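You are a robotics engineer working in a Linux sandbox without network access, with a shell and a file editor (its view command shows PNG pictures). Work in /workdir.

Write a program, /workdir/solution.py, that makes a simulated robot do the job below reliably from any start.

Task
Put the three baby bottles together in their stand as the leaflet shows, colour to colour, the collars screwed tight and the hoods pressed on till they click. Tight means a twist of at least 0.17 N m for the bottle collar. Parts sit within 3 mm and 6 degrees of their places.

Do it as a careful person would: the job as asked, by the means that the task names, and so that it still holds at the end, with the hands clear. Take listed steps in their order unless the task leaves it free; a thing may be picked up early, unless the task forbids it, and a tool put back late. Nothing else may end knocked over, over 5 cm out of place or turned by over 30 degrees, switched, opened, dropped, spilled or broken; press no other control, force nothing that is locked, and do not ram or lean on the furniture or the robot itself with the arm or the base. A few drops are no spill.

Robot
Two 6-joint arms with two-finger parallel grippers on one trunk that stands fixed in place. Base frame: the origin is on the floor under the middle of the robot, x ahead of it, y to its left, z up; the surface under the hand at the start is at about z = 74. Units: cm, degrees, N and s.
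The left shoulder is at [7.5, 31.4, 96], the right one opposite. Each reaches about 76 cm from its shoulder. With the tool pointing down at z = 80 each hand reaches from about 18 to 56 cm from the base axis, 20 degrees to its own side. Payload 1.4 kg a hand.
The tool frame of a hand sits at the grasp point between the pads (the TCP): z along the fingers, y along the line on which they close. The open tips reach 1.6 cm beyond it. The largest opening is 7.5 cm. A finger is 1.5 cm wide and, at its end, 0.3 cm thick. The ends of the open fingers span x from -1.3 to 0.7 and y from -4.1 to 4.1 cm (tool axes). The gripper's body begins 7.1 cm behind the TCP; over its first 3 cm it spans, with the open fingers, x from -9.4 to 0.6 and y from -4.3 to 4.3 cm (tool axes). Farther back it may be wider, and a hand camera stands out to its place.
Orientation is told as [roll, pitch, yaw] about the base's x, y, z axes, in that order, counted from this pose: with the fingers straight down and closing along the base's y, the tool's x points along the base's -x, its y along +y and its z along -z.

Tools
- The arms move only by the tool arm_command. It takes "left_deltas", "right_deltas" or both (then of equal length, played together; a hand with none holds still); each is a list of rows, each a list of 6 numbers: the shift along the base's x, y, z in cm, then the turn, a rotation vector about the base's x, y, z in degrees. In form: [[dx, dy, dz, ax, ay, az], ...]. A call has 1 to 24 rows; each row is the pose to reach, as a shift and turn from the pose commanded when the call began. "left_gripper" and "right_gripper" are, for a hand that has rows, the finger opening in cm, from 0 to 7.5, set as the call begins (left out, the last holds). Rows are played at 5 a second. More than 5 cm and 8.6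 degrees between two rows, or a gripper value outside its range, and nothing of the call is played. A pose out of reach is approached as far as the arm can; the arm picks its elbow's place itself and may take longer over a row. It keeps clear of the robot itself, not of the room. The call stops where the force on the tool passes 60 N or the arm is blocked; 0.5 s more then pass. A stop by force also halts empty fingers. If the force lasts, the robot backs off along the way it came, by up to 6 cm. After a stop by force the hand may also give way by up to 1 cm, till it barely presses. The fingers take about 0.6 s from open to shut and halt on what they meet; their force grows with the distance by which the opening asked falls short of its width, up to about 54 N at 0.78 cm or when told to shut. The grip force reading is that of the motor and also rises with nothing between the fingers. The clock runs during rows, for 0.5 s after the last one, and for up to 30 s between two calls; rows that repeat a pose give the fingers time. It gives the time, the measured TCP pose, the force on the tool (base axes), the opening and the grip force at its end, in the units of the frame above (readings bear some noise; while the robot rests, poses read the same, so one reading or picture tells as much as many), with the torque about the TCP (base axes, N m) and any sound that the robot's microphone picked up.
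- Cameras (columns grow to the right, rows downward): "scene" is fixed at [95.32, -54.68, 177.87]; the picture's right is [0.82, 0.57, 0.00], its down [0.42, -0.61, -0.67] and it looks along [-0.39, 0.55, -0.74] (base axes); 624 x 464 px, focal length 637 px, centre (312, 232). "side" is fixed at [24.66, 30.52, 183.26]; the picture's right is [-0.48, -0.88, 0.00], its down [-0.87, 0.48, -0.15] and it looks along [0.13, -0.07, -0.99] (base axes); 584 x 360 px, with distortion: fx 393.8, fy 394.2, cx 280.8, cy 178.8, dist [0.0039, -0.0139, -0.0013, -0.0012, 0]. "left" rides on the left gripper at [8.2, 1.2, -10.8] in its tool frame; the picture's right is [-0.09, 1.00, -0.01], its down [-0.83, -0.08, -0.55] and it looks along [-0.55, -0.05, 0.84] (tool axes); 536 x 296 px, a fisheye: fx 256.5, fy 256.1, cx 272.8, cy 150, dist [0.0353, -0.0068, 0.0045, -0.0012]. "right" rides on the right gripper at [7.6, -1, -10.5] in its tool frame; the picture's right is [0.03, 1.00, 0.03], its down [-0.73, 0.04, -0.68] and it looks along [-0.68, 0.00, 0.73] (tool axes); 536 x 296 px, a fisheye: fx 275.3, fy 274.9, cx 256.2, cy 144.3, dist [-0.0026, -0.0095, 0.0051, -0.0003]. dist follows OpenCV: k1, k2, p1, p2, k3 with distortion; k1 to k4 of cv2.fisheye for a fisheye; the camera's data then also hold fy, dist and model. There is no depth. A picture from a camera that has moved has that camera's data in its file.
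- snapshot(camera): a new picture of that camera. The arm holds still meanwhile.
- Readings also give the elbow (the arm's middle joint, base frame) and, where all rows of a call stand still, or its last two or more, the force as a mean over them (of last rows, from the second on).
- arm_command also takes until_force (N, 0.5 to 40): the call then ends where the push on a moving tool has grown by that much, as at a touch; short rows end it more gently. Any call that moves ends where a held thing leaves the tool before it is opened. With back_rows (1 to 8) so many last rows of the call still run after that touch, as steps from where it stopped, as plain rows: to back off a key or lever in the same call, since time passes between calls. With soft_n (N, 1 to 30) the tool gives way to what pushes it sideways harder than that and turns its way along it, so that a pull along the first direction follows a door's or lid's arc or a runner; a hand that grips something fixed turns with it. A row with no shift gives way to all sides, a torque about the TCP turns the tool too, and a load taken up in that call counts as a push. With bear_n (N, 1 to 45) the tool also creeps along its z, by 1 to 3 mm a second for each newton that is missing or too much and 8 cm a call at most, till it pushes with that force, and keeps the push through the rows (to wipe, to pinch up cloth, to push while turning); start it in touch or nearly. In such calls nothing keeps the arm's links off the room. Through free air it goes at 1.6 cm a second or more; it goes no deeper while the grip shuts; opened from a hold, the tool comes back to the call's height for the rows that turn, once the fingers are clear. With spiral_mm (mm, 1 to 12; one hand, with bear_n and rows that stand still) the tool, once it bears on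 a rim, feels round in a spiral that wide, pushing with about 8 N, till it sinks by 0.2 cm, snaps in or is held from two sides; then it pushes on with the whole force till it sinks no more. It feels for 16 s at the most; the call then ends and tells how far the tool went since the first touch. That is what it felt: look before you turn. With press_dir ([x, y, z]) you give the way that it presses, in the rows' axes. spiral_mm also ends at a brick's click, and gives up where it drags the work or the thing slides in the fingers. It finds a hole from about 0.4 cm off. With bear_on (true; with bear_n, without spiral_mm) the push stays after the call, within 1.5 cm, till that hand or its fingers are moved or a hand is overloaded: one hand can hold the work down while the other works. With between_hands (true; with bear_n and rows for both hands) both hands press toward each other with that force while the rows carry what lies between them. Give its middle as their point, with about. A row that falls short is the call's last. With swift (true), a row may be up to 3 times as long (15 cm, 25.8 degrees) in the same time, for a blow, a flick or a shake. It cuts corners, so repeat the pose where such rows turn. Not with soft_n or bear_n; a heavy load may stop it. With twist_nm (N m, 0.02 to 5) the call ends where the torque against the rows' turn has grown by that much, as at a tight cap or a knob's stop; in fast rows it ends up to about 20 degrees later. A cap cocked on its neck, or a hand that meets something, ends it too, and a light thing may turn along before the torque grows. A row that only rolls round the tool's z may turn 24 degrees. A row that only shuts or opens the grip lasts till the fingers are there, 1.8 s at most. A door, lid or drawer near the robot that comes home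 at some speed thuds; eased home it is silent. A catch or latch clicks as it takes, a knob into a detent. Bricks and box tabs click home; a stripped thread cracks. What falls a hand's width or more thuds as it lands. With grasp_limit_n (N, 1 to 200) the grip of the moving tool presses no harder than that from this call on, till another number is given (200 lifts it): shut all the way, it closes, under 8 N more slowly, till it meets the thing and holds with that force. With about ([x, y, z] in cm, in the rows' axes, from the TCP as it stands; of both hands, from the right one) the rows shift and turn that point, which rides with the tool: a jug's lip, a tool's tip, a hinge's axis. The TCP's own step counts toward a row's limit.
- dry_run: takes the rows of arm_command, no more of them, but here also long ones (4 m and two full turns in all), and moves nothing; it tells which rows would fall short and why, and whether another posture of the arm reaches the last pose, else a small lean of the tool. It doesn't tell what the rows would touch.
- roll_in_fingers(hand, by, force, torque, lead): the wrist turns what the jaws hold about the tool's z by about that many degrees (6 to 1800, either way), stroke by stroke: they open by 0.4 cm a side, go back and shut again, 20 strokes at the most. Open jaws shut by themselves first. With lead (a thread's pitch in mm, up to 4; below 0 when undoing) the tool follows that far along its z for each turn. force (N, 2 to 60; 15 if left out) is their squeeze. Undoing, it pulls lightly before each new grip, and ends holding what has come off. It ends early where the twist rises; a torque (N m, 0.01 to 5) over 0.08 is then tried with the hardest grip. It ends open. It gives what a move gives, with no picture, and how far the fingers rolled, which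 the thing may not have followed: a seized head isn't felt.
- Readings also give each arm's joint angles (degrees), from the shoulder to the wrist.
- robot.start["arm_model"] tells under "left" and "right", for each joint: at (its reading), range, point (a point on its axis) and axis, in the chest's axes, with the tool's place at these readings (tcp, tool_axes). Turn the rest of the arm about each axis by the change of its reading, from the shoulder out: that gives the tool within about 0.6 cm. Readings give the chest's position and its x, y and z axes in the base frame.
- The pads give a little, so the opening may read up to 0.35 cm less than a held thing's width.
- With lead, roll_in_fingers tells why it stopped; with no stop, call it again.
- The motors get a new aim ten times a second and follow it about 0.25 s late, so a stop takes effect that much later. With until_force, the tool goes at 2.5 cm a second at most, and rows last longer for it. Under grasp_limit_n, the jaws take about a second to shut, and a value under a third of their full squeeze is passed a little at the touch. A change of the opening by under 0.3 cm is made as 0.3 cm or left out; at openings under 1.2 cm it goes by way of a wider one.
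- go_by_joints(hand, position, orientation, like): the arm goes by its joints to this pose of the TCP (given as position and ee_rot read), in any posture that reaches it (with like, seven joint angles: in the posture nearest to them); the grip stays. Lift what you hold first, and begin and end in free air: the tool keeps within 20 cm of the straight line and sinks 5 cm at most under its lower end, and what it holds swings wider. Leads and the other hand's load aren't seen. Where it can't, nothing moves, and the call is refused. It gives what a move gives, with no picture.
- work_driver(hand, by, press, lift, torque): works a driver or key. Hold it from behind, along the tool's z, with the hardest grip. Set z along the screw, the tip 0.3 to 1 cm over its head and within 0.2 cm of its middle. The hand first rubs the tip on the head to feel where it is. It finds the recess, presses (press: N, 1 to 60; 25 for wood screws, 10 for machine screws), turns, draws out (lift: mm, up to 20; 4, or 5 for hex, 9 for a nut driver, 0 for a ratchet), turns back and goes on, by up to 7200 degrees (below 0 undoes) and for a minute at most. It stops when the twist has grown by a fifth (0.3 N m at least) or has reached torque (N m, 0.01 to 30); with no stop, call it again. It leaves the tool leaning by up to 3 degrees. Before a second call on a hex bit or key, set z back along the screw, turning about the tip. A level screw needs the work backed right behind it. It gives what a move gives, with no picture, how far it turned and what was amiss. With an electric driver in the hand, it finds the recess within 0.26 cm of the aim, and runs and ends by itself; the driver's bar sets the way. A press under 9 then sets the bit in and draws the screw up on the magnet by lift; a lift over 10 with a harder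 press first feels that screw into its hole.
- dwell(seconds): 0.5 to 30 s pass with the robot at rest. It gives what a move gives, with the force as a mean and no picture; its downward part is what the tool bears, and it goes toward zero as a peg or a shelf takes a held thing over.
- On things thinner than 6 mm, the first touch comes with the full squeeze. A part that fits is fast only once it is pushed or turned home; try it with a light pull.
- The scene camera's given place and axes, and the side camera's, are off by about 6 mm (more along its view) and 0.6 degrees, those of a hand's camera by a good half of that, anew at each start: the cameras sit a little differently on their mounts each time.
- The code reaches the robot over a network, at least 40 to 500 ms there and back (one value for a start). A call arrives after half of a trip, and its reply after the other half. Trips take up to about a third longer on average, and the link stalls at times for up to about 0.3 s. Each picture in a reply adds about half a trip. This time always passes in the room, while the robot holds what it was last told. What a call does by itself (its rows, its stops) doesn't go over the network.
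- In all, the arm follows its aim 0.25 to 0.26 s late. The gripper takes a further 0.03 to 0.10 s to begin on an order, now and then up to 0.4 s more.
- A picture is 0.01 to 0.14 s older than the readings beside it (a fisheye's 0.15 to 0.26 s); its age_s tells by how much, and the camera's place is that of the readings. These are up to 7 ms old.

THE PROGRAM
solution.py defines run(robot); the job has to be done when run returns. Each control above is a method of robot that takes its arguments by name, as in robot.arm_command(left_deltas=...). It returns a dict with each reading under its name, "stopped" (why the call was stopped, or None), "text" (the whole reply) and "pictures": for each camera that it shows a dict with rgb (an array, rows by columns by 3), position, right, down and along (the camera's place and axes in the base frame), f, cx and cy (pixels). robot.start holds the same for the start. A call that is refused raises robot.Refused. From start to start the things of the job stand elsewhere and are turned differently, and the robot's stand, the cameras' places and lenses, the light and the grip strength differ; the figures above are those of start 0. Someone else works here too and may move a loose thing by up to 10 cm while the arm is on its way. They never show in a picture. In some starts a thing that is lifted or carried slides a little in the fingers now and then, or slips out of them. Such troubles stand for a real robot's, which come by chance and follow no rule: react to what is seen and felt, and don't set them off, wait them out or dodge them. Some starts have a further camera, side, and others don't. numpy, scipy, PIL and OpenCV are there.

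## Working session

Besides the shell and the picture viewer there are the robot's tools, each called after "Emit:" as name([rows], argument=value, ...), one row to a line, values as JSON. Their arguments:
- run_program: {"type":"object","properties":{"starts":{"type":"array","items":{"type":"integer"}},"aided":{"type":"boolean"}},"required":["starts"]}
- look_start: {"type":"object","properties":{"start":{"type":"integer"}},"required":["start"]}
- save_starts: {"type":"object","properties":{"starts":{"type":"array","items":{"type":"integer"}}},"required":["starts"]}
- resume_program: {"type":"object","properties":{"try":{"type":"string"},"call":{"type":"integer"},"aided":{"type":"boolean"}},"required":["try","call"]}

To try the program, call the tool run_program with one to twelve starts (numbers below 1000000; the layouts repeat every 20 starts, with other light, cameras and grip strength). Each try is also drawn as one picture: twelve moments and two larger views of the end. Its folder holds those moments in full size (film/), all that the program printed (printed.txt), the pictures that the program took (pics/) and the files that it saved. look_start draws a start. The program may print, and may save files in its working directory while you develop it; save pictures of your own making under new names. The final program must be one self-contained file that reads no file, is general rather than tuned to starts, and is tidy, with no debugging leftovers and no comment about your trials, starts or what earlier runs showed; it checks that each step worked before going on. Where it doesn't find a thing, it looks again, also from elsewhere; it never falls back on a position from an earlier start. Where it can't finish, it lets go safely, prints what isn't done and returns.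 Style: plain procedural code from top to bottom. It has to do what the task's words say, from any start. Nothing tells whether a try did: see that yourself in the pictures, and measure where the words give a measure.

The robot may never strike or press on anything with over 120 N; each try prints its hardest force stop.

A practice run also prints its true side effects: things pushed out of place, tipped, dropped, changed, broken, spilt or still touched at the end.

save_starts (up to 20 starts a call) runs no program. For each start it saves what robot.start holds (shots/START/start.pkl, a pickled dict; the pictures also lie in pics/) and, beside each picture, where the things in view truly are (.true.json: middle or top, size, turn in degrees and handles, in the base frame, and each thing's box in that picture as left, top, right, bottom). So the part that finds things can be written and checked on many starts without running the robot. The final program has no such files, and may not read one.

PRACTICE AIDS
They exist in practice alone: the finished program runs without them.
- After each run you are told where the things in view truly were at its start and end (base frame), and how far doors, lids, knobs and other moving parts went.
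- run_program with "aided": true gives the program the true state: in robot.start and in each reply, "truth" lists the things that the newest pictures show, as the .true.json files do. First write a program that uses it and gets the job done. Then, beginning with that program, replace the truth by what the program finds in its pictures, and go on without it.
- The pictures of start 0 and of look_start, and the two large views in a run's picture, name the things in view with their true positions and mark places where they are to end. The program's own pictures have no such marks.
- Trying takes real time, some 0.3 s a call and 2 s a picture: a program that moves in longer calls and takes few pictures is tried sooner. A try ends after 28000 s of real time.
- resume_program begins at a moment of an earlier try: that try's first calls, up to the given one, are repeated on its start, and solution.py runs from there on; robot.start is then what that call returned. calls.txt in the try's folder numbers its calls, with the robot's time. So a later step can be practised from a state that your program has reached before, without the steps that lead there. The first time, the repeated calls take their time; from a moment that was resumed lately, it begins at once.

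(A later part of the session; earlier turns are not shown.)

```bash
    check_hold("left", thing)
    for height in steps:
        go("left", *carry_pose(thing, seat(colour, kind) + height * UP, yaw), speed=1.2)
        check_hold("left", thing)
        settle("left", *carry_pose(thing, seat(colour, kind) + height * UP, yaw), 0.08, thing["at"])
    go("left", *carry_pose(thing, seat(colour, kind) + last * UP, yaw), speed=0.7)


def let_go(thing, colour):
    """Open the left hand on a part that is in its place."""
    set_jaws("left", GRIP[thing["kind"]][2])
    if not any(thing is other for other in STACKS[colour]):
        STACKS[colour].append(thing)
    restack(colour)


def check_seated(thing, colour):
    """Rise from a part that was let go, and see whether it sits as it should."""
    rise("left", min(lift_height(thing) + 1, 6.5))
    loosen([thing], thing["at"], [0.1, 0.1, 0.2, 0.04, 0.04, 0])
    look("left")
    off = thing["at"] - seat(colour, thing["kind"])
    if not thing["seen"] or np.abs(off).max() > 0.35 or thing["axes"][2, 2] < np.cos(np.radians(6)):
        raise Trouble("%s does not sit in its place" % name(thing))
    restack(colour)


# ================================================================ collars and hoods

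def screw_down(collar, colour):
    """Run the held collar down its thread, stroke by stroke, till the bottle turns with it."""
    turned = 0
    for _ in range(18):
        at = np.r_[seat(colour, "collar")[:2], world_pose(collar)[0][2]]
        low, high = widest_sweep(*yaw_costs("left", collar, at, 0, STACKS[colour]))
        yaws = np.arange(hand_yaw("left"), low, -np.radians(6))
        path = [joints_for("left", *carry_pose(collar, at, yaw)) for yaw in yaws]
        path = list(itertools.takewhile(lambda q: q is not None, path))
        play_aims("left", in_rows("left", [bearing_down("left", q, 8) for q in path], 2.0))
        press("left", 0)
        height, pitch = world_pose(collar)[0][2] - SEAT["collar"], grip_pitch(collar)
        if height < 0.8:
            turned += 6 * len(path)
        if turned > 560:
            return
        back = [joints_for("left", *carry_pose(collar, np.r_[at[:2], SEAT["collar"] + height], yaw))
                for yaw in np.arange(hand_yaw("left"), high, np.radians(7))]
        let_go(collar, colour)
        collar["at"][2] += height
        loosen([collar], collar["at"], [0.05, 0.05, 0.3 if height > 0.8 else 0.1, 0.01, 0.01, 0])
        follow("left", [q for q in back if q is not None])
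        collar["usual"] = 0
        take_hold("left", collar, high, pitch)
    raise Trouble("%s does not take its thread" % name(collar))


def brace_pose(foot):
    """The right hand's pose, level, with its jaws deep around a bottle whose foot is here."""
    axes = tool_axes(bearing("right", foot), np.pi / 2)
    return foot + 3.5 * UP + 0.3 * axes[:, 2], axes


def meeting_place(bottle):
    """Where both hands can work on the bottle in the left one: its foot, and the left hand's sweep."""
    points, choices = hand_points("right", 7.5), []
    for foot in map(np.array, itertools.product(range(26, 42, 3), range(6, 34, 4), (10.0, 13.0, 16.0))):
        point, axes = brace_pose(foot)
        cost = sum(pose_cost("right", (point - back * axes[:, 2], axes), 0, points, held_by("left")) for back in (0, 7))
        if cost < np.inf and distances("left", foot[None])[0] > 5:
            choices.append((cost + np.linalg.norm(foot - [30, 20, 10]) / 10, len(choices), foot))
    for _, _, foot in sorted(choices):
        low, high = widest_sweep(*yaw_costs("left", bottle, foot, 0))
        if high - low > 1.0:
            return foot, low, high
    raise Trouble("there is no room for both hands at %s" % name(bottle))


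def twist(bottle, low):
    """Turn the left hand about the bottle in short steps. True once the twist is that of a tight collar."""
    point, axes = hand_pose("left")
    centre, along = world_pose(bottle)
    angle, most, felt = 0, hand_yaw("left") - low, 0
    while angle < most:
        angle += np.radians(3.5 if felt < 0.25 else 1.2)
        spin = turn(-angle * along[:, 2])
        q = joints_for("left", centre + spin @ (point - centre), spin @ axes)
        if q is None:
            break
        play_aims("left", in_rows("left", [q] * 3, 2.0))
        felt = wrench("left")[5]
        if felt > TIGHT:
            take_reading(LINK["robot"].dwell(seconds=1.0))
            if wrench("left")[5] > TIGHT - 0.08:
                return True
    return False


def tighten(collar, colour):
    """The bottle spins in its hole, so lift it by the collar and let the right hand hold it against the twist."""
    bottle, stack = STACKS[colour][0], STACKS[colour]
    for thing in stack[:3]:
        put_thing(thing, collar["at"] + collar["axes"][:, 2] * (SEAT[thing["kind"]] - SEAT["collar"]),
                  collar["axes"], [0.03, 0.03, 0.05, 0.003, 0.003, 0.003], "left")
    loosen(stack, PAD, [0.03, 0.03, 0.03, 0.02, 0.02, 0.02])
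    rise("left", WAY_DOWN["bottle"][0])
    bottle["usual"] = 0
    check_hold("left", bottle)
    foot, low, high = meeting_place(bottle)
    travel("left", *carry_pose(bottle, foot, high))
    check_hold("left", bottle)
    go("left", *carry_pose(bottle, foot, high), within=0.2, lever=bottle["at"])
    point, axes = brace_pose(world_pose(bottle)[0])
    travel("right", point - 7 * axes[:, 2], axes, 7.5)
    settle("right", point - 7 * axes[:, 2], axes, 0.2)
    go("right", point, axes, speed=1.5, within=0.15)
    tight = False
    for stroke in range(7):
        if stroke:
            follow("left", [joints_for("left", *carry_pose(bottle, foot, yaw), 0)
                            for yaw in np.arange(hand_yaw("left"), high, np.radians(7))])
        set_jaws("right", 0, 35, rows=8)
        if abs(jaw_width("right") - GRIP["bottle"][1]) < 0.45:
            tight = twist(bottle, low)
        press("left", 0)
        set_jaws("right", 7.5)
        if tight:
            break
    go("right", point - 7 * axes[:, 2], axes, speed=2.0)
    park("right")
    loosen(stack, PAD, [0.05, 0.03, 0.05, 0.02, 0.03, 0.02])
    check_hold("left", bottle)
    lower(bottle, colour)
    let_go(collar, colour)
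    if not tight:
        raise Trouble("%s did not come tight" % name(collar))


def press_home(hood, colour, clicks):
    """Press on the hood's top with the fingertips, harder and harder, till it clicks."""
    top, tip, points = hood["at"] + PROFILE["hood"][-1, 1] * UP, np.array([0.5, 0, FINGER[0, 0]]), hand_points("left", 2.0)
    poses = [(top - axes @ tip, axes) for axes in
             (tool_axes(bearing("left", top), pitch) for pitch in np.radians(np.arange(10, 50, 4)))]
    costs = [pose_cost("left", pose, 2, points, STACKS[colour]) + k / 3 for k, pose in enumerate(poses)]
    point, axes = poses[np.argmin(costs)]
    go("left", point + 1.2 * UP, axes, opening=2.0)
    go("left", point + 0.3 * UP, axes, within=0.12)
    for force in (4, 8, 13, 18, 24, 30, 36, 42, 48, 54):
        if LINK["clicks"] > clicks:
            break
        press("left", force)
    press("left", 0)
    go("left", point + 2 * UP, axes, speed=1.0)
    set_jaws("left", GRIP["hood"][2])
    restack(colour)
    if LINK["clicks"] == clicks:
        raise Trouble("%s did not click" % name(hood))


# ================================================================ the job

def next_part(kind, colour):
    """The loose part of that kind for a bottle; of the teats, which are all alike, the nearest."""
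    placed = [thing for stack in STACKS.values() for thing in stack]
    loose = [thing for thing in THINGS if thing["kind"] == kind and thing["colour"] in (colour, "tan")
             and not any(thing is other for other in placed)]
    return min(loose, key=lambda thing: np.linalg.norm(thing["at"] - SHOULDER["left"]))


def fit_part(kind, colour):
    thing = next_part(kind, colour)
    fetch(thing, colour)
    clicks = LINK["clicks"]
    lower(thing, colour)
    if kind == "collar":
        screw_down(thing, colour)
        tighten(thing, colour)
    else:
        let_go(thing, colour)
    check_seated(thing, colour)
    if kind == "hood" and LINK["clicks"] == clicks:
        press_home(thing, colour, clicks)


def survey(hand):
    """Pictures of the table from all of a hand's high poses."""
    park(HANDS[1 - HANDS.index(hand)])
    shots = []
    for pose in SURVEY[hand]:
        travel(hand, *high_pose(hand, *pose), 7.5)
        shots.append(look(hand))
    return shots

EOF
cat > dev/hooks.py <<'EOF'
# ---------------- dev hooks
import pickle, time, os, traceback, copy
np.set_printoptions(precision=2,suppress=True,linewidth=200)
KIND={'bottle collar':'collar','bottle hood':'hood','latex teat':'teat','vent tube':'vent','vented baby bottle':'bottle','bottle stand':'stand'}
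MID={'collar':1.05,'hood':2.42,'teat':1.9,'vent':-3.6,'bottle':6.1,'stand':1.7}
DEV=dict(n=0,tape=[],depth=0,truth=None,t0=time.time())
def log(*a):
    with open('log.txt','a') as f: print('[%d %.0f]'%(DEV['n'],LINK['now']['t'] if 'now' in LINK else 0)+' '*DEV['depth'],*a,file=f)
def extra(S):
    return [l for l in S['text'].split('\n') if not any(l.startswith(k) for k in ('t:','left_','right_','chest','left joints','right joints'))]
def slim(r):
    r=dict(r); r['pictures']={c:{k:v for k,v in p.items() if k!='rgb'} for c,p in (r.get('pictures') or {}).items()}; return r
class Tap:
    def __init__(s,r): s._r=r; s.start=r.start; s.Refused=r.Refused; DEV['truth']=r.start.get('truth') or DEV['truth']; DEV['tape'].append(('start',{},slim(r.start),DEV['n']))
    def __getattr__(s,name):
        def f(**k):
            try: r=getattr(s._r,name)(**k)
            except s.Refused as e: log('   !! REFUSED',name,e); DEV['tape'].append((name,k,None,DEV['n'])); raise
            DEV['n']+=1
            DEV['tape'].append((name,k,slim(r),DEV['n']))
            if r.get('truth'): DEV['truth']=r['truth']
            if name!='snapshot' and (r.get('stopped') or extra(r)): log('   !!',name,extra(r))
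            return r
        return f
def save(): pickle.dump(DEV['tape'],open('tape.pkl','wb'))
def checkpoint():
    os.makedirs('ck',exist_ok=True); pickle.dump((ARM,THINGS,BELIEF,BOXES,STACKS,{k:v for k,v in LINK.items() if k not in('robot','now')},{k:v for k,v in DEV.items() if k not in('tape','t0')}),open('ck/%d.pkl'%DEV['n'],'wb'))
def restore(blob,robot):
    A,Th,B,X,S,L,D=pickle.loads(blob); ARM.update(A); THINGS.extend(Th); BELIEF.update(B); BOXES.update(X); STACKS.update(S); LINK.update(L); DEV.update(D); DEV['depth']=0
    LINK['robot']=Tap(robot); LINK['now']=robot.start
def truth_things():
    T=[t for t in DEV['truth'] if t['name'] in KIND]; cnt={}
    for i,t in enumerate(T):
        k=KIND[t['name']]; cnt[k]=cnt.get(k,-1)+1
        th=dict(kind=k,colour='tan' if k in('teat','stand') else COLOURS[cnt[k]])
        put_thing(th,np.r_[t['centre'][:2],10.05 if k=='vent' else 0],about(2,np.radians(t['yaw'])) if k=='stand' else np.eye(3),[.1,.1,.1 if k=='vent' else .01,.002,.002,.01 if k=='stand' else 0])
        if k=='stand': th['holes']=dict(zip(COLOURS,(-8.5,0,8.5)))
    V=np.array([t['at'] for t in THINGS if t['kind']=='vent']); d=V[V[:,1].argmax()]-V[V[:,1].argmin()]
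    BOXES['rack']=(V.mean(0)*[1,1,0],about(2,np.arctan2(d[1],d[0])),RACK_SIZE*[-1,-1,0],RACK_SIZE); log('truth things',len(T))
def tv(th):
    L=[t for t in DEV['truth'] or [] if KIND.get(t['name'])==th['kind']]
    if not L: return None
    a,A=world_pose(th); m=a+A[:,2]*MID[th['kind']]+DEV['z0']*UP; t=min(L,key=lambda t:np.linalg.norm(np.array(t['centre'])-m)); return t,m-t['centre']
def short(th): return th['colour'][0]+th['kind'][:3]
def tr(th):
    a,A=world_pose(th); x=tv(th); s='%s at %s tilt %.1f'%(short(th),a,np.degrees(np.arccos(min(1,A[2,2]))))
    if x: s+=' err %s truetilt %d'%(x[1],x[0]['tilt'])
    if th['holder']: s+=' inhand %s %.1f'%(th['at'],np.degrees(grip_pitch(th)))
    return s
def state(h):
    p,R=hand_pose(h); n=LINK['now']
    return '%s tcp %s F %s M %s w %.2f g %.1f'%(h,p,n[h+'_force'],n[h+'_moment'],n[h+'_gripper_width'],n[h+'_grip_force'])
def overlay(shot,tag='',sc=2,write=True):
    im=cv2.resize(shot['rgb'][...,::-1],None,fx=sc,fy=sc,interpolation=cv2.INTER_CUBIC); S=in_sight(shot,THINGS)
    for th,o,a in S:
        if unit(o+2*a[:,2])[2]<.3: continue
        for u in project(shot,visible_edges(shot,th,o,a,S)[0]): cv2.circle(im,tuple(np.round((u+.5)*sc-.5).astype(int)),1,{True:(0,0,255),False:(255,0,255),None:(255,255,0)}[th.get('seen')],-1)
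    if write:
        os.makedirs('ov',exist_ok=True); cv2.imwrite('ov/%04d_%s%s.jpg'%(DEV['n'],shot['hand'],tag),im,[cv2.IMWRITE_JPEG_QUALITY,90])
    return im
def fmt(x):
    if isinstance(x,dict): return short(x) if 'colour' in x else '{}'
    if isinstance(x,float): return '%.2f'%x
    if isinstance(x,np.ndarray): return str(x) if x.ndim==1 else 'R'
    if isinstance(x,(tuple,list)): return '('+' '.join(map(fmt,x))+')'
    return str(x)
def trace(nm,after=None,ck=False):
    if nm not in globals(): return
    fn=globals()[nm]
    def f(*a,**k):
        if ck and not DEV.get('replay'): checkpoint(); save()
        log(nm,*map(fmt,a),'real %.0f cpu %.0f'%(time.time()-DEV['t0'],time.process_time()) if ck else ''); DEV['depth']+=1
        try:
            r=fn(*a,**k)
            if after: log('->',after(r,*a))
            return r
        except Trouble as e:
            if not getattr(e,'logged',0): e.logged=1; log('TROUBLE',e,*[tr(x) for x in a if isinstance(x,dict) and 'index' in x])
            raise
        finally: DEV['depth']-=1
    globals()[nm]=f
_look=look
def look(hand,shot=None):
    s=_look(hand,shot)
    if DEV.get('overlay'): overlay(s)
    log('look',hand[0],' '.join('%s:%s%.0f'%(short(t),'' if t['seen'] else 'X',100*t['match']) for t in THINGS if t.get('seen') is not None),*['| '+tr(t) for t in held_by(hand)[:1]])
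    return s
trace('fit_part',ck=True)
for nm in ('pick','put_down'): trace(nm,lambda r,h,t,*a:tr(t))
trace('take_hold',lambda r,h,t,*a:tr(t)+' '+state(h))
for nm in ('lower','screw_down','tighten','press_home'): trace(nm,lambda r,t,c,*a:tr(t)+' seat %s '%seat(c,t['kind'])+state('left')+' || '+' '.join('%s%s'%(short(x),tv(x)[1]) for x in STACKS[c] if tv(x)))
trace('check_seated',lambda r,t,c,*a:tr(t))
trace('twist',lambda r,*a:str(r)+state('left')+state('right'))
trace('meeting_place',lambda r,*a:fmt(r))
trace('survey')
EOF
cat > dev/run_truth.py <<'EOF'
def run(robot):
  try:
    if 'STATE' in globals():
        import base64,zlib; restore(zlib.decompress(base64.b64decode(STATE)),robot)
    else:
        begin(Tap(robot)); DEV['z0']=[t for t in DEV['truth'] if t['name']=='bottle stand'][0]['foot_top_z'][0]; truth_things()
        for h in HANDS: observe_fingers(take_shot(h))
        survey('left'); survey('right')
    for kind in SEAT:
        for colour in COLOURS:
            if not any(t['kind']==kind for t in STACKS[colour]): fit_part(kind,colour)
    park('left'); log('DONE real %.0f'%(time.time()-DEV['t0']))
  except Exception: log(traceback.format_exc()[-600:])
  finally: save()
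EOF
cat > dev/fake.py <<'EOF'
# kinematic stand-in: checks planning offline on a saved start (no pictures)
import sys,os,pickle,json,numpy as np
os.makedirs('/workdir/tmp/fake',exist_ok=True)
def go(s):
    os.chdir('/workdir'); ns={'__name__':'sol'}; exec(compile(open('solution.py').read(),'/workdir/solution.py','exec'),ns); Rot=ns['Rotation']
    S=pickle.load(open(f'shots/{s}/start.pkl','rb')); T=[]
    import glob
    L=[json.load(open(f))['things'] for f in glob.glob(f'shots/{s}/pics/*.true.json')]; T=[t for t in max(L,key=lambda l:sum(t['name'] in ns['KIND'] for t in l))]
    for l in L: T+=[t for t in l if not any(t.get('centre')==u.get('centre') for u in T)]
    S['truth']=T; os.chdir('tmp/fake')
    if os.path.exists('log.txt'): os.remove('log.txt')
    now={k:v for k,v in S.items() if k not in('pictures','truth')}; now['text']='t:'; now['stopped']=None
    class R:
        start=S; Refused=type('Refused',(Exception,),{})
        def arm_command(s,**k):
            now.pop('heard',None)
            for h in ('left','right'):
                if h+'_deltas' in k:
                    rows=np.array(k[h+'_deltas']); assert len(rows)<=24; A=np.vstack([np.zeros(6),rows]); Rs=Rot.from_rotvec(A[:,3:],degrees=True)
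                    assert np.linalg.norm(np.diff(A[:,:3],axis=0),axis=1).max()<5 and np.degrees((Rs[1:]*Rs[:-1].inv()).magnitude()).max()<8.6
                    now[h+'_position']=list(np.array(now[h+'_position'])+rows[-1,:3]); now[h+'_ee_rot']=list((Rs[-1]*Rot.from_euler('xyz',now[h+'_ee_rot'],degrees=True)).as_euler('xyz',degrees=True)); now['t']+=len(rows)*.2+.7
                    if h+'_gripper' in k:
                        g=k[h+'_gripper']
                        if g==0:
                            p=ns['hand_pose'](h)[0]; th=min([t for t in ns['THINGS'] if t['kind']!='stand'],key=lambda t:np.linalg.norm(ns['world_pose'](t)[0]+[0,0,ns['GRIP'][t['kind']][0]+1.6]-p)); g=ns['GRIP'][th['kind']][1]
                        now[h+'_gripper_width']=g
            now['left_moment']=[0,0,.6]
            if abs(now['left_gripper_width']-2)<.01 and ns['hand_pose']('left')[0][2]<18.5: now['heard']='snap'
            return dict(now)
        def dwell(s,**k): return dict(now)
    def _look(h,shot=None):
        for t in ns['THINGS']:
            t['seen']=True; t['match']=1
            if t['kind']=='stand': ns['BOXES']['stand']=(t['at'],t['axes'],ns['STAND_SIZE']*[-1,-1,0],ns['STAND_SIZE'])
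    ns['look']=_look; ns['take_shot']=lambda h:None; ns['observe_fingers']=lambda s:None; ns['DEAD_BAND']=ns['DEAD_BAND']*0; ns['checkpoint']=ns['save']=lambda:None
    bd=ns['bearing_down']; ns['bearing_down']=lambda h,q,f: bd(h,q,f) if now['left_gripper_width']==2 else q
    ns['run'](R()); os.rename('log.txt',f'log{s}.txt'); L=open(f'log{s}.txt').read().split('\n')
    print(s,' '.join('%s%s:%.0f'%(l.split()[3][0].upper(),l.split()[4],np.degrees(float(l.split()[6]))) for l in L if ' pick ' in l)); print('   ',[l for l in L if 'TROUBLE' in l],L[-2] if 'DONE' in L[-2] else '\n'.join(L[-9:]))
for s in sys.argv[1:]: go(int(s))
EOF
bash dev/mk.sh dev/run_truth.py && time python3 dev/fake.py 0
```

```text
/dev/vda        252G  2.0G   80G   3% /
0 Lgbot:10 Lybot:10 Lpbot:10 Lgven:10 Lyven:14 Lpven:22 Lttea:10 Lttea:10 Lttea:30 Lgcol:10 Lycol:14 Lpcol:22 Rghoo:22 Rghoo:14 Rghoo:14
    ['[305 639]  TROUBLE the green hood cannot be brought within reach']     r=fn(*a,**k)
  File "/workdir/solution.py", line 1352, in fit_part
    fetch(thing, colour)
    ~~~~~^^^^^^^^^^^^^^^
  File "/workdir/solution.py", line 1167, in fetch
    raise Trouble("%s cannot be brought within reach" % name(thing))
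sol.Trouble: the green hood cannot be brought within reach


real	0m13.679s
user	0m13.644s
sys	0m0.147s
```

```bash
cd /workdir && ls && ls src dev tmp && wc -l src/* dev/* 2>/dev/null
```

```text
dev
pics
runs
shots
solution.py
src
start0
tmp
dev:
aims.py
ba0.py
base0.py
base1.py
ck.py
core.py
e1.py
e10.py
e11.py
e12.py
e13.py
e2.py
e3.py
e4.py
e5.py
e6.py
e7.py
e8.py
e9.py
fake.py
fing.py
fing2.py
gt.py
hooks.py
kerr.py
kerr2.py
kin.py
mk.sh
mont.py
replay.py
run_truth.py
stiff.py
unwrap.py
vis0.py
x.py

src:
a_head.py
b_kin.py
c_move.py
d_see.py
f_plan.py
g_work.py

tmp:
b.py
ba0.pkl
fake
fr.py
k.py
lay.py
leaf.png
m.jpg
m.png
m2.jpg
m2.png
rect_left.jpg
rect_right.jpg
scenes0.png
scenes1.png
scenes2.png
scenes3.png
seen8.pkl
sides0.png
sides1.png
sides2.png
src_v1
state.py
t.py
   107 src/a_head.py
   115 src/b_kin.py
   163 src/c_move.py
   461 src/d_see.py
   202 src/f_plan.py
   325 src/g_work.py
    11 dev/aims.py
    79 dev/ba0.py
    35 dev/base0.py
    63 dev/base1.py
    17 dev/ck.py
     5 dev/core.py
    25 dev/e1.py
    24 dev/e10.py
    26 dev/e11.py
    19 dev/e12.py
    24 dev/e13.py
    46 dev/e2.py
    17 dev/e3.py
    17 dev/e4.py
    18 dev/e5.py
    17 dev/e6.py
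    19 dev/e7.py
    19 dev/e8.py
    21 dev/e9.py
    39 dev/fake.py
    47 dev/fing.py
    17 dev/fing2.py
    71 dev/gt.py
    95 dev/hooks.py
    36 dev/kerr.py
    47 dev/kerr2.py
    34 dev/kin.py
     2 dev/mk.sh
    16 dev/mont.py
    21 dev/replay.py
    14 dev/run_truth.py
    25 dev/stiff.py
    23 dev/unwrap.py
    97 dev/vis0.py
    27 dev/x.py
  2486 total
```

```bash
cd /workdir && cat src/a_head.py src/b_kin.py
```

```text
"""Put three baby bottles together in their stand.

Frames: the robot is commanded in its base frame.  Everything else is worked out
in the table frame, which has the base frame's axes and z = 0 on the table top.
Lengths are in cm; angles are in radians unless a name or a comment says degrees.
"""
import itertools

import cv2
import numpy as np
from scipy.spatial.transform import Rotation

HANDS = ("left", "right")
COLOURS = ("green", "yellow", "pink")
UP = np.array([0.0, 0.0, 1.0])

# ---------------------------------------------------------------- the arms

TABLE_HEIGHT = 74.0
SHOULDER = {"left": np.array([6.0, 30.0, 96.0]), "right": np.array([6.0, -30.0, 96.0])}
TOOL_DOWN = np.diag([-1.0, 1.0, -1.0])
WRIST_TO_TCP = np.array([4.4, 0.0, 16.635])
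# Joints: swivel, shoulder, elbow, wrist pitch, wrist side, roll.
LOWER = np.radians([-140, -88, 25, -88, -88, -118])
UPPER = np.radians([140, 118, 175, 88, 88, 118])
DEAD_BAND = np.radians([0.2, 0.65, 0.6, 0.55, 0.5, 0.4])
STIFFNESS = np.array([80.0, 80.0, 80.0, 10.0, 10.0, 10.0])  # N m per radian
PLAY_WIDTH = np.radians(0.17)

# Sections of a finger: tool z, how far it reaches along tool x, its inner and its outer face.
FINGER = np.array([[1.55, -0.5, 0.01, 0.17], [0.65, -1.4, 0.01, 0.33], [-0.5, -2.4, 0.04, 0.53],
                   [-1.5, -3.25, 0.11, 0.7], [-5.35, -8.2, 0.3, 2.35], [-6.15, -9.4, 0.3, 2.35]])
FINGER_BACK = 0.75
PAD = np.array([-0.1, 0.0, 0.8])  # where a held part's axis crosses the pads, in the tool frame
BEAM = (np.array([-12, -42, 8.5]), np.array([16, 42, 15.5]))  # corners of what the arms stand on

# High poses, as swivel (degrees), distance from the shoulder, pitch and twist (degrees).
PARK = {"left": (35, 26, 5, 0), "right": (-25, 26, 5, 0)}
SURVEY = {"left": [(55, 26, 5, 0), (25, 24, 2, -15), (28, 36, 22, 10), (-12, 34, 22, -10),
                   (-10, 24, 2, 15), (-45, 26, 5, -10), (-45, 38, 24, 10)],
          "right": [(10, 22, -3, 10), (12, 34, 16, -10), (38, 36, 18, 10), (38, 22, -3, -15),
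                    (58, 30, 5, 5), (55, 38, 20, -15)]}

# What makes the true hand differ from the read one; the pictures estimate all of it.
BASE, OFFSET, SAG, PLAY, DRIFT, MOUNT = (slice(k, k + 6) for k in range(0, 36, 6))
CALIBRATION = np.r_[0, 0, -0.25, np.radians([0, -0.85, 0]),
                    np.radians([0, 0, 0.5, 0, 0, 0]),
                    np.radians([0, 0.05, -0.05, 0.55, 0.9, 0]),
                    np.radians([0.15, 0.05, 0.03, 0.03, 0.1, 0.05]),
                    np.zeros(12)]
CALIBRATION_SD = np.r_[1.0, 0.3, 0.3, np.radians([0.2, 0.35, 0.05]),
                       np.radians([0.5, 0.45, 0.6, 2.5, 1.9, 2.5]),
                       np.radians([0, 0.03, 0.12, 0.2, 0.3, 0]),
                       np.radians([0.03, 0.03, 0.02, 0.02, 0.03, 0.02]),
                       np.radians([0.04, 0.05, 0.05, 0.07, 0.07, 0.07]),
                       0.32, 0.24, 0.4, np.radians([0.3, 0.3, 0.3])]

# ---------------------------------------------------------------- the parts

# Half outlines (radius, height) of the round parts, from the bottom up.
PROFILE = {
    "bottle": np.array([[0, 0], [2.26, 0], [2.54, 0.46], [2.55, 8.2], [2.49, 9.0], [2.24, 9.7],
                        [1.86, 10.4], [1.82, 12.2], [0, 12.2]]),
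    "vent": np.array([[0, -8.55], [0.38, -8.55], [0.42, -3.1], [1.3, -0.8], [1.33, 0], [1.76, 0],
                      [1.76, 0.15], [0.84, 0.15], [0.84, 1.23], [0.68, 1.35], [0, 1.35]]),
    "teat": np.array([[0, 0], [1.77, 0], [1.77, 0.19], [1.3, 0.2], [1.34, 1.25], [1.18, 1.76],
                      [0.58, 2.58], [0.57, 3.02], [0.53, 3.52], [0.32, 3.79], [0, 3.8]]),
    "collar": np.array([[0, 0], [2.26, 0], [2.28, 1.1], [2.18, 1.48], [2.0, 2.08], [0, 2.08]]),
    "hood": np.array([[0, 0], [2.31, 0], [2.31, 2.42], [2.24, 3.19], [2.16, 3.77], [1.9, 4.22],
                      [1.68, 4.54], [1.21, 4.71], [0, 4.8]]),
}
# Further circles that show on a part: radius, height, and whether they lie on its top.
MARKINGS = {"bottle": [(2.56, 7.43, False), (2.56, 8.47, False)], "vent": [(0.36, 1.35, True)],
            "teat": [], "collar": [(1.33, 2.07, True)], "hood": []}
# The parts as stacks of cylinders (radius, bottom, top), for keeping clear of them.
SOLID = {"bottle": [(2.55, 0, 9.7), (1.9, 0, 12.2)], "vent": [(1.76, -0.8, 0.15), (0.84, -8.55, 1.35)],
         "teat": [(1.77, 0, 0.2), (1.34, 0, 1.9), (0.7, 0, 3.8)], "collar": [(2.28, 0, 2.1)],
         "hood": [(2.31, 0, 4.8)]}
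STAND_SIZE = np.array([13.52, 4.51, 3.33])  # half length, half width, height
RACK_SIZE = np.array([11.0, 2.6, 10.0])
HOLE_PITCH, HOLE_RADIUS = 8.5, 2.59

# The leaflet's order, and each part's height once it is in its place.
SEAT = {"bottle": 0.78, "vent": 13.0, "teat": 13.17, "collar": 11.62, "hood": 12.95}
# The heights over its place at which a part is lined up on its way down; at the last it is let go.
WAY_DOWN = {"bottle": (4.2, 3.1, 0.1), "vent": (9.8, 9.1, 3.6, 0.15), "teat": (3.0, 1.6, 0.9, 0.1),
            "collar": (6.6, 5.7, 2.0, 0.5), "hood": (5.2, 4.4, 1.3, 0.3)}
# Per kind: the fingertips' height on the part, the opening that it reads there,
# the opening to come with, the opening to ask for, and the squeeze in N.
GRIP = {"bottle": (7.0, 4.9, 7.5, 0, 25), "vent": (0.35, 1.55, 4.0, 0, 25), "teat": (0.6, 2.66, 4.5, 2.35, 3),
        "collar": (0.3, 4.45, 6.2, 0, 200), "hood": (1.2, 4.52, 6.4, 0, 15)}
SOFT = ("teat", "hood")
TIGHT = 0.5  # N m as the wrist reads it, friction included; well over what the collar needs

# The link to the robot with its newest reading, each arm's state, the things on the table,
# the fixed boxes to keep clear of, the parts in each hole, and the covariance of all estimates.
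LINK = {}
ARM = {}
THINGS = []
BOXES = {}
STACKS = {}
BELIEF = {}


class Trouble(Exception):
    """A step could not be done."""

# ================================================================ geometry

def turn(vector):
    """Rotation matrix of a rotation vector."""
    return cv2.Rodrigues(np.asarray(vector, float))[0]


def turn_vector(matrix):
    return Rotation.from_matrix(matrix).as_rotvec()


def about(axis, angle):
    """Rotation matrix about the x, y or z axis (0, 1, 2)."""
    return turn(np.eye(3)[axis] * angle)


def unit(vector):
    return vector / (np.linalg.norm(vector, axis=-1, keepdims=True) + 1e-12)


def tool_axes(yaw, pitch):
    """Tool axes with level jaws, the fingers leaning forward by pitch from straight down."""
    return about(2, yaw) @ about(1, -pitch) @ TOOL_DOWN


def bearing(hand, point):
    return np.arctan2(point[1] - SHOULDER[hand][1], point[0] - SHOULDER[hand][0])


# ================================================================ kinematics

def chain(hand, q):
    """Joint places and axes, the TCP and the tool axes in the base frame."""
    swivel = about(2, q[0])
    upper = swivel @ about(1, q[1])
    fore = upper @ about(1, q[2] - np.pi / 2)
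    wrist = fore @ about(1, q[3] - np.pi / 2)
    palm = wrist @ about(0, q[4])
    tool = palm @ about(2, q[5]) @ TOOL_DOWN
    links = [SHOULDER[hand], swivel @ [2, 0, 0], upper @ [0, 0, 26.4], fore @ [24.5, 0, 6],
             wrist @ [0, 0, -7.395], np.zeros(3)]
    places = np.cumsum(links, axis=0)
    axes = np.array([UP, swivel[:, 1], swivel[:, 1], swivel[:, 1], wrist[:, 0], palm[:, 2]])
    return places, axes, places[5] + tool @ WRIST_TO_TCP, tool


def forward(hand, q):
    return chain(hand, q)[2:]


def inverse(hand, point, axes):
    """Joint angles for a pose in the base frame, or None beyond the arm's length."""
    wrist = point - axes @ WRIST_TO_TCP - SHOULDER[hand]
    swivel = np.arctan2(wrist[1], wrist[0])
    m = about(2, -swivel) @ axes @ TOOL_DOWN
    pitch = np.arctan2(m[0, 2], m[2, 2])
    x = np.hypot(wrist[0], wrist[1]) - 2 + 7.395 * np.sin(pitch)
    z = wrist[2] + 7.395 * np.cos(pitch)
    fore = np.hypot(24.5, 6)
    cosine = (x * x + z * z - 26.4 ** 2 - fore ** 2) / (2 * 26.4 * fore)
    if abs(cosine) > 1:
        return None
    bend = np.arccos(cosine)
    shoulder = np.arctan2(x, z) - np.arctan2(fore * np.sin(bend), 26.4 + fore * cosine)
    elbow = bend + np.arctan2(6, 24.5)
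    return np.array([swivel, shoulder, elbow, pitch - shoulder - elbow + np.pi,
                     np.arcsin(np.clip(-m[1, 2], -1, 1)), np.arctan2(m[1, 0], m[1, 1])])


def jacobian(hand, q):
    """Motion of the TCP (metres, radians) per radian of each joint."""
    places, axes, tcp, _ = chain(hand, q)
    return np.vstack([np.cross(axes, tcp - places).T / 100, axes.T])


def weight_torques(hand, q):
    """Roughly what the arm's own weight puts on each joint, in N m."""
    places, axes, _, tool = chain(hand, q)
    centres = np.array([places[0], places[1:3].mean(0), places[2:4].mean(0),
                        0.3 * places[3] + 0.7 * places[4], places[4] + tool @ [0, 0, 2],
                        places[4] + tool @ [1, 0, 8]])
    weights = -0.098 * np.array([0, 1.2, 0.9, 0.45, 0.4, 0.6])[:, None] * UP
    return np.array([axes[j] @ np.cross(centres[j:] - places[j], weights[j:]).sum(0)
                     for j in range(6)])


def joint_errors(cal, torques, play):
    return cal[OFFSET] + cal[SAG] * torques + cal[PLAY] * play + cal[DRIFT]


def true_hand(hand, cal, q, torques, play):
    """The TCP and tool axes in the table frame, for joints that read q."""
    point, axes = forward(hand, q + joint_errors(cal, torques, play))
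    lean = turn(cal[BASE][3:])
    return (SHOULDER[hand] + cal[BASE][:3] - TABLE_HEIGHT * UP + lean @ (point - SHOULDER[hand]),
            lean @ axes)


def hand_pose(hand):
    arm = ARM[hand]
    return true_hand(hand, arm["cal"], arm["q"], weight_torques(hand, arm["q"]), arm["play"])


def joints_for(hand, point, axes, margin=0.03):
    """What the joints must read for a pose in the table frame; None if it is out of reach."""
    cal = ARM[hand]["cal"]
    back = turn(-cal[BASE][3:])
    origin = SHOULDER[hand] + cal[BASE][:3] - TABLE_HEIGHT * UP
    q = inverse(hand, SHOULDER[hand] + back @ (point - origin), back @ axes)
    if q is None:
        return None
    q = q - joint_errors(cal, weight_torques(hand, q), 0.0)
    return q if np.all(q > LOWER + margin) and np.all(q < UPPER - margin) else None
```

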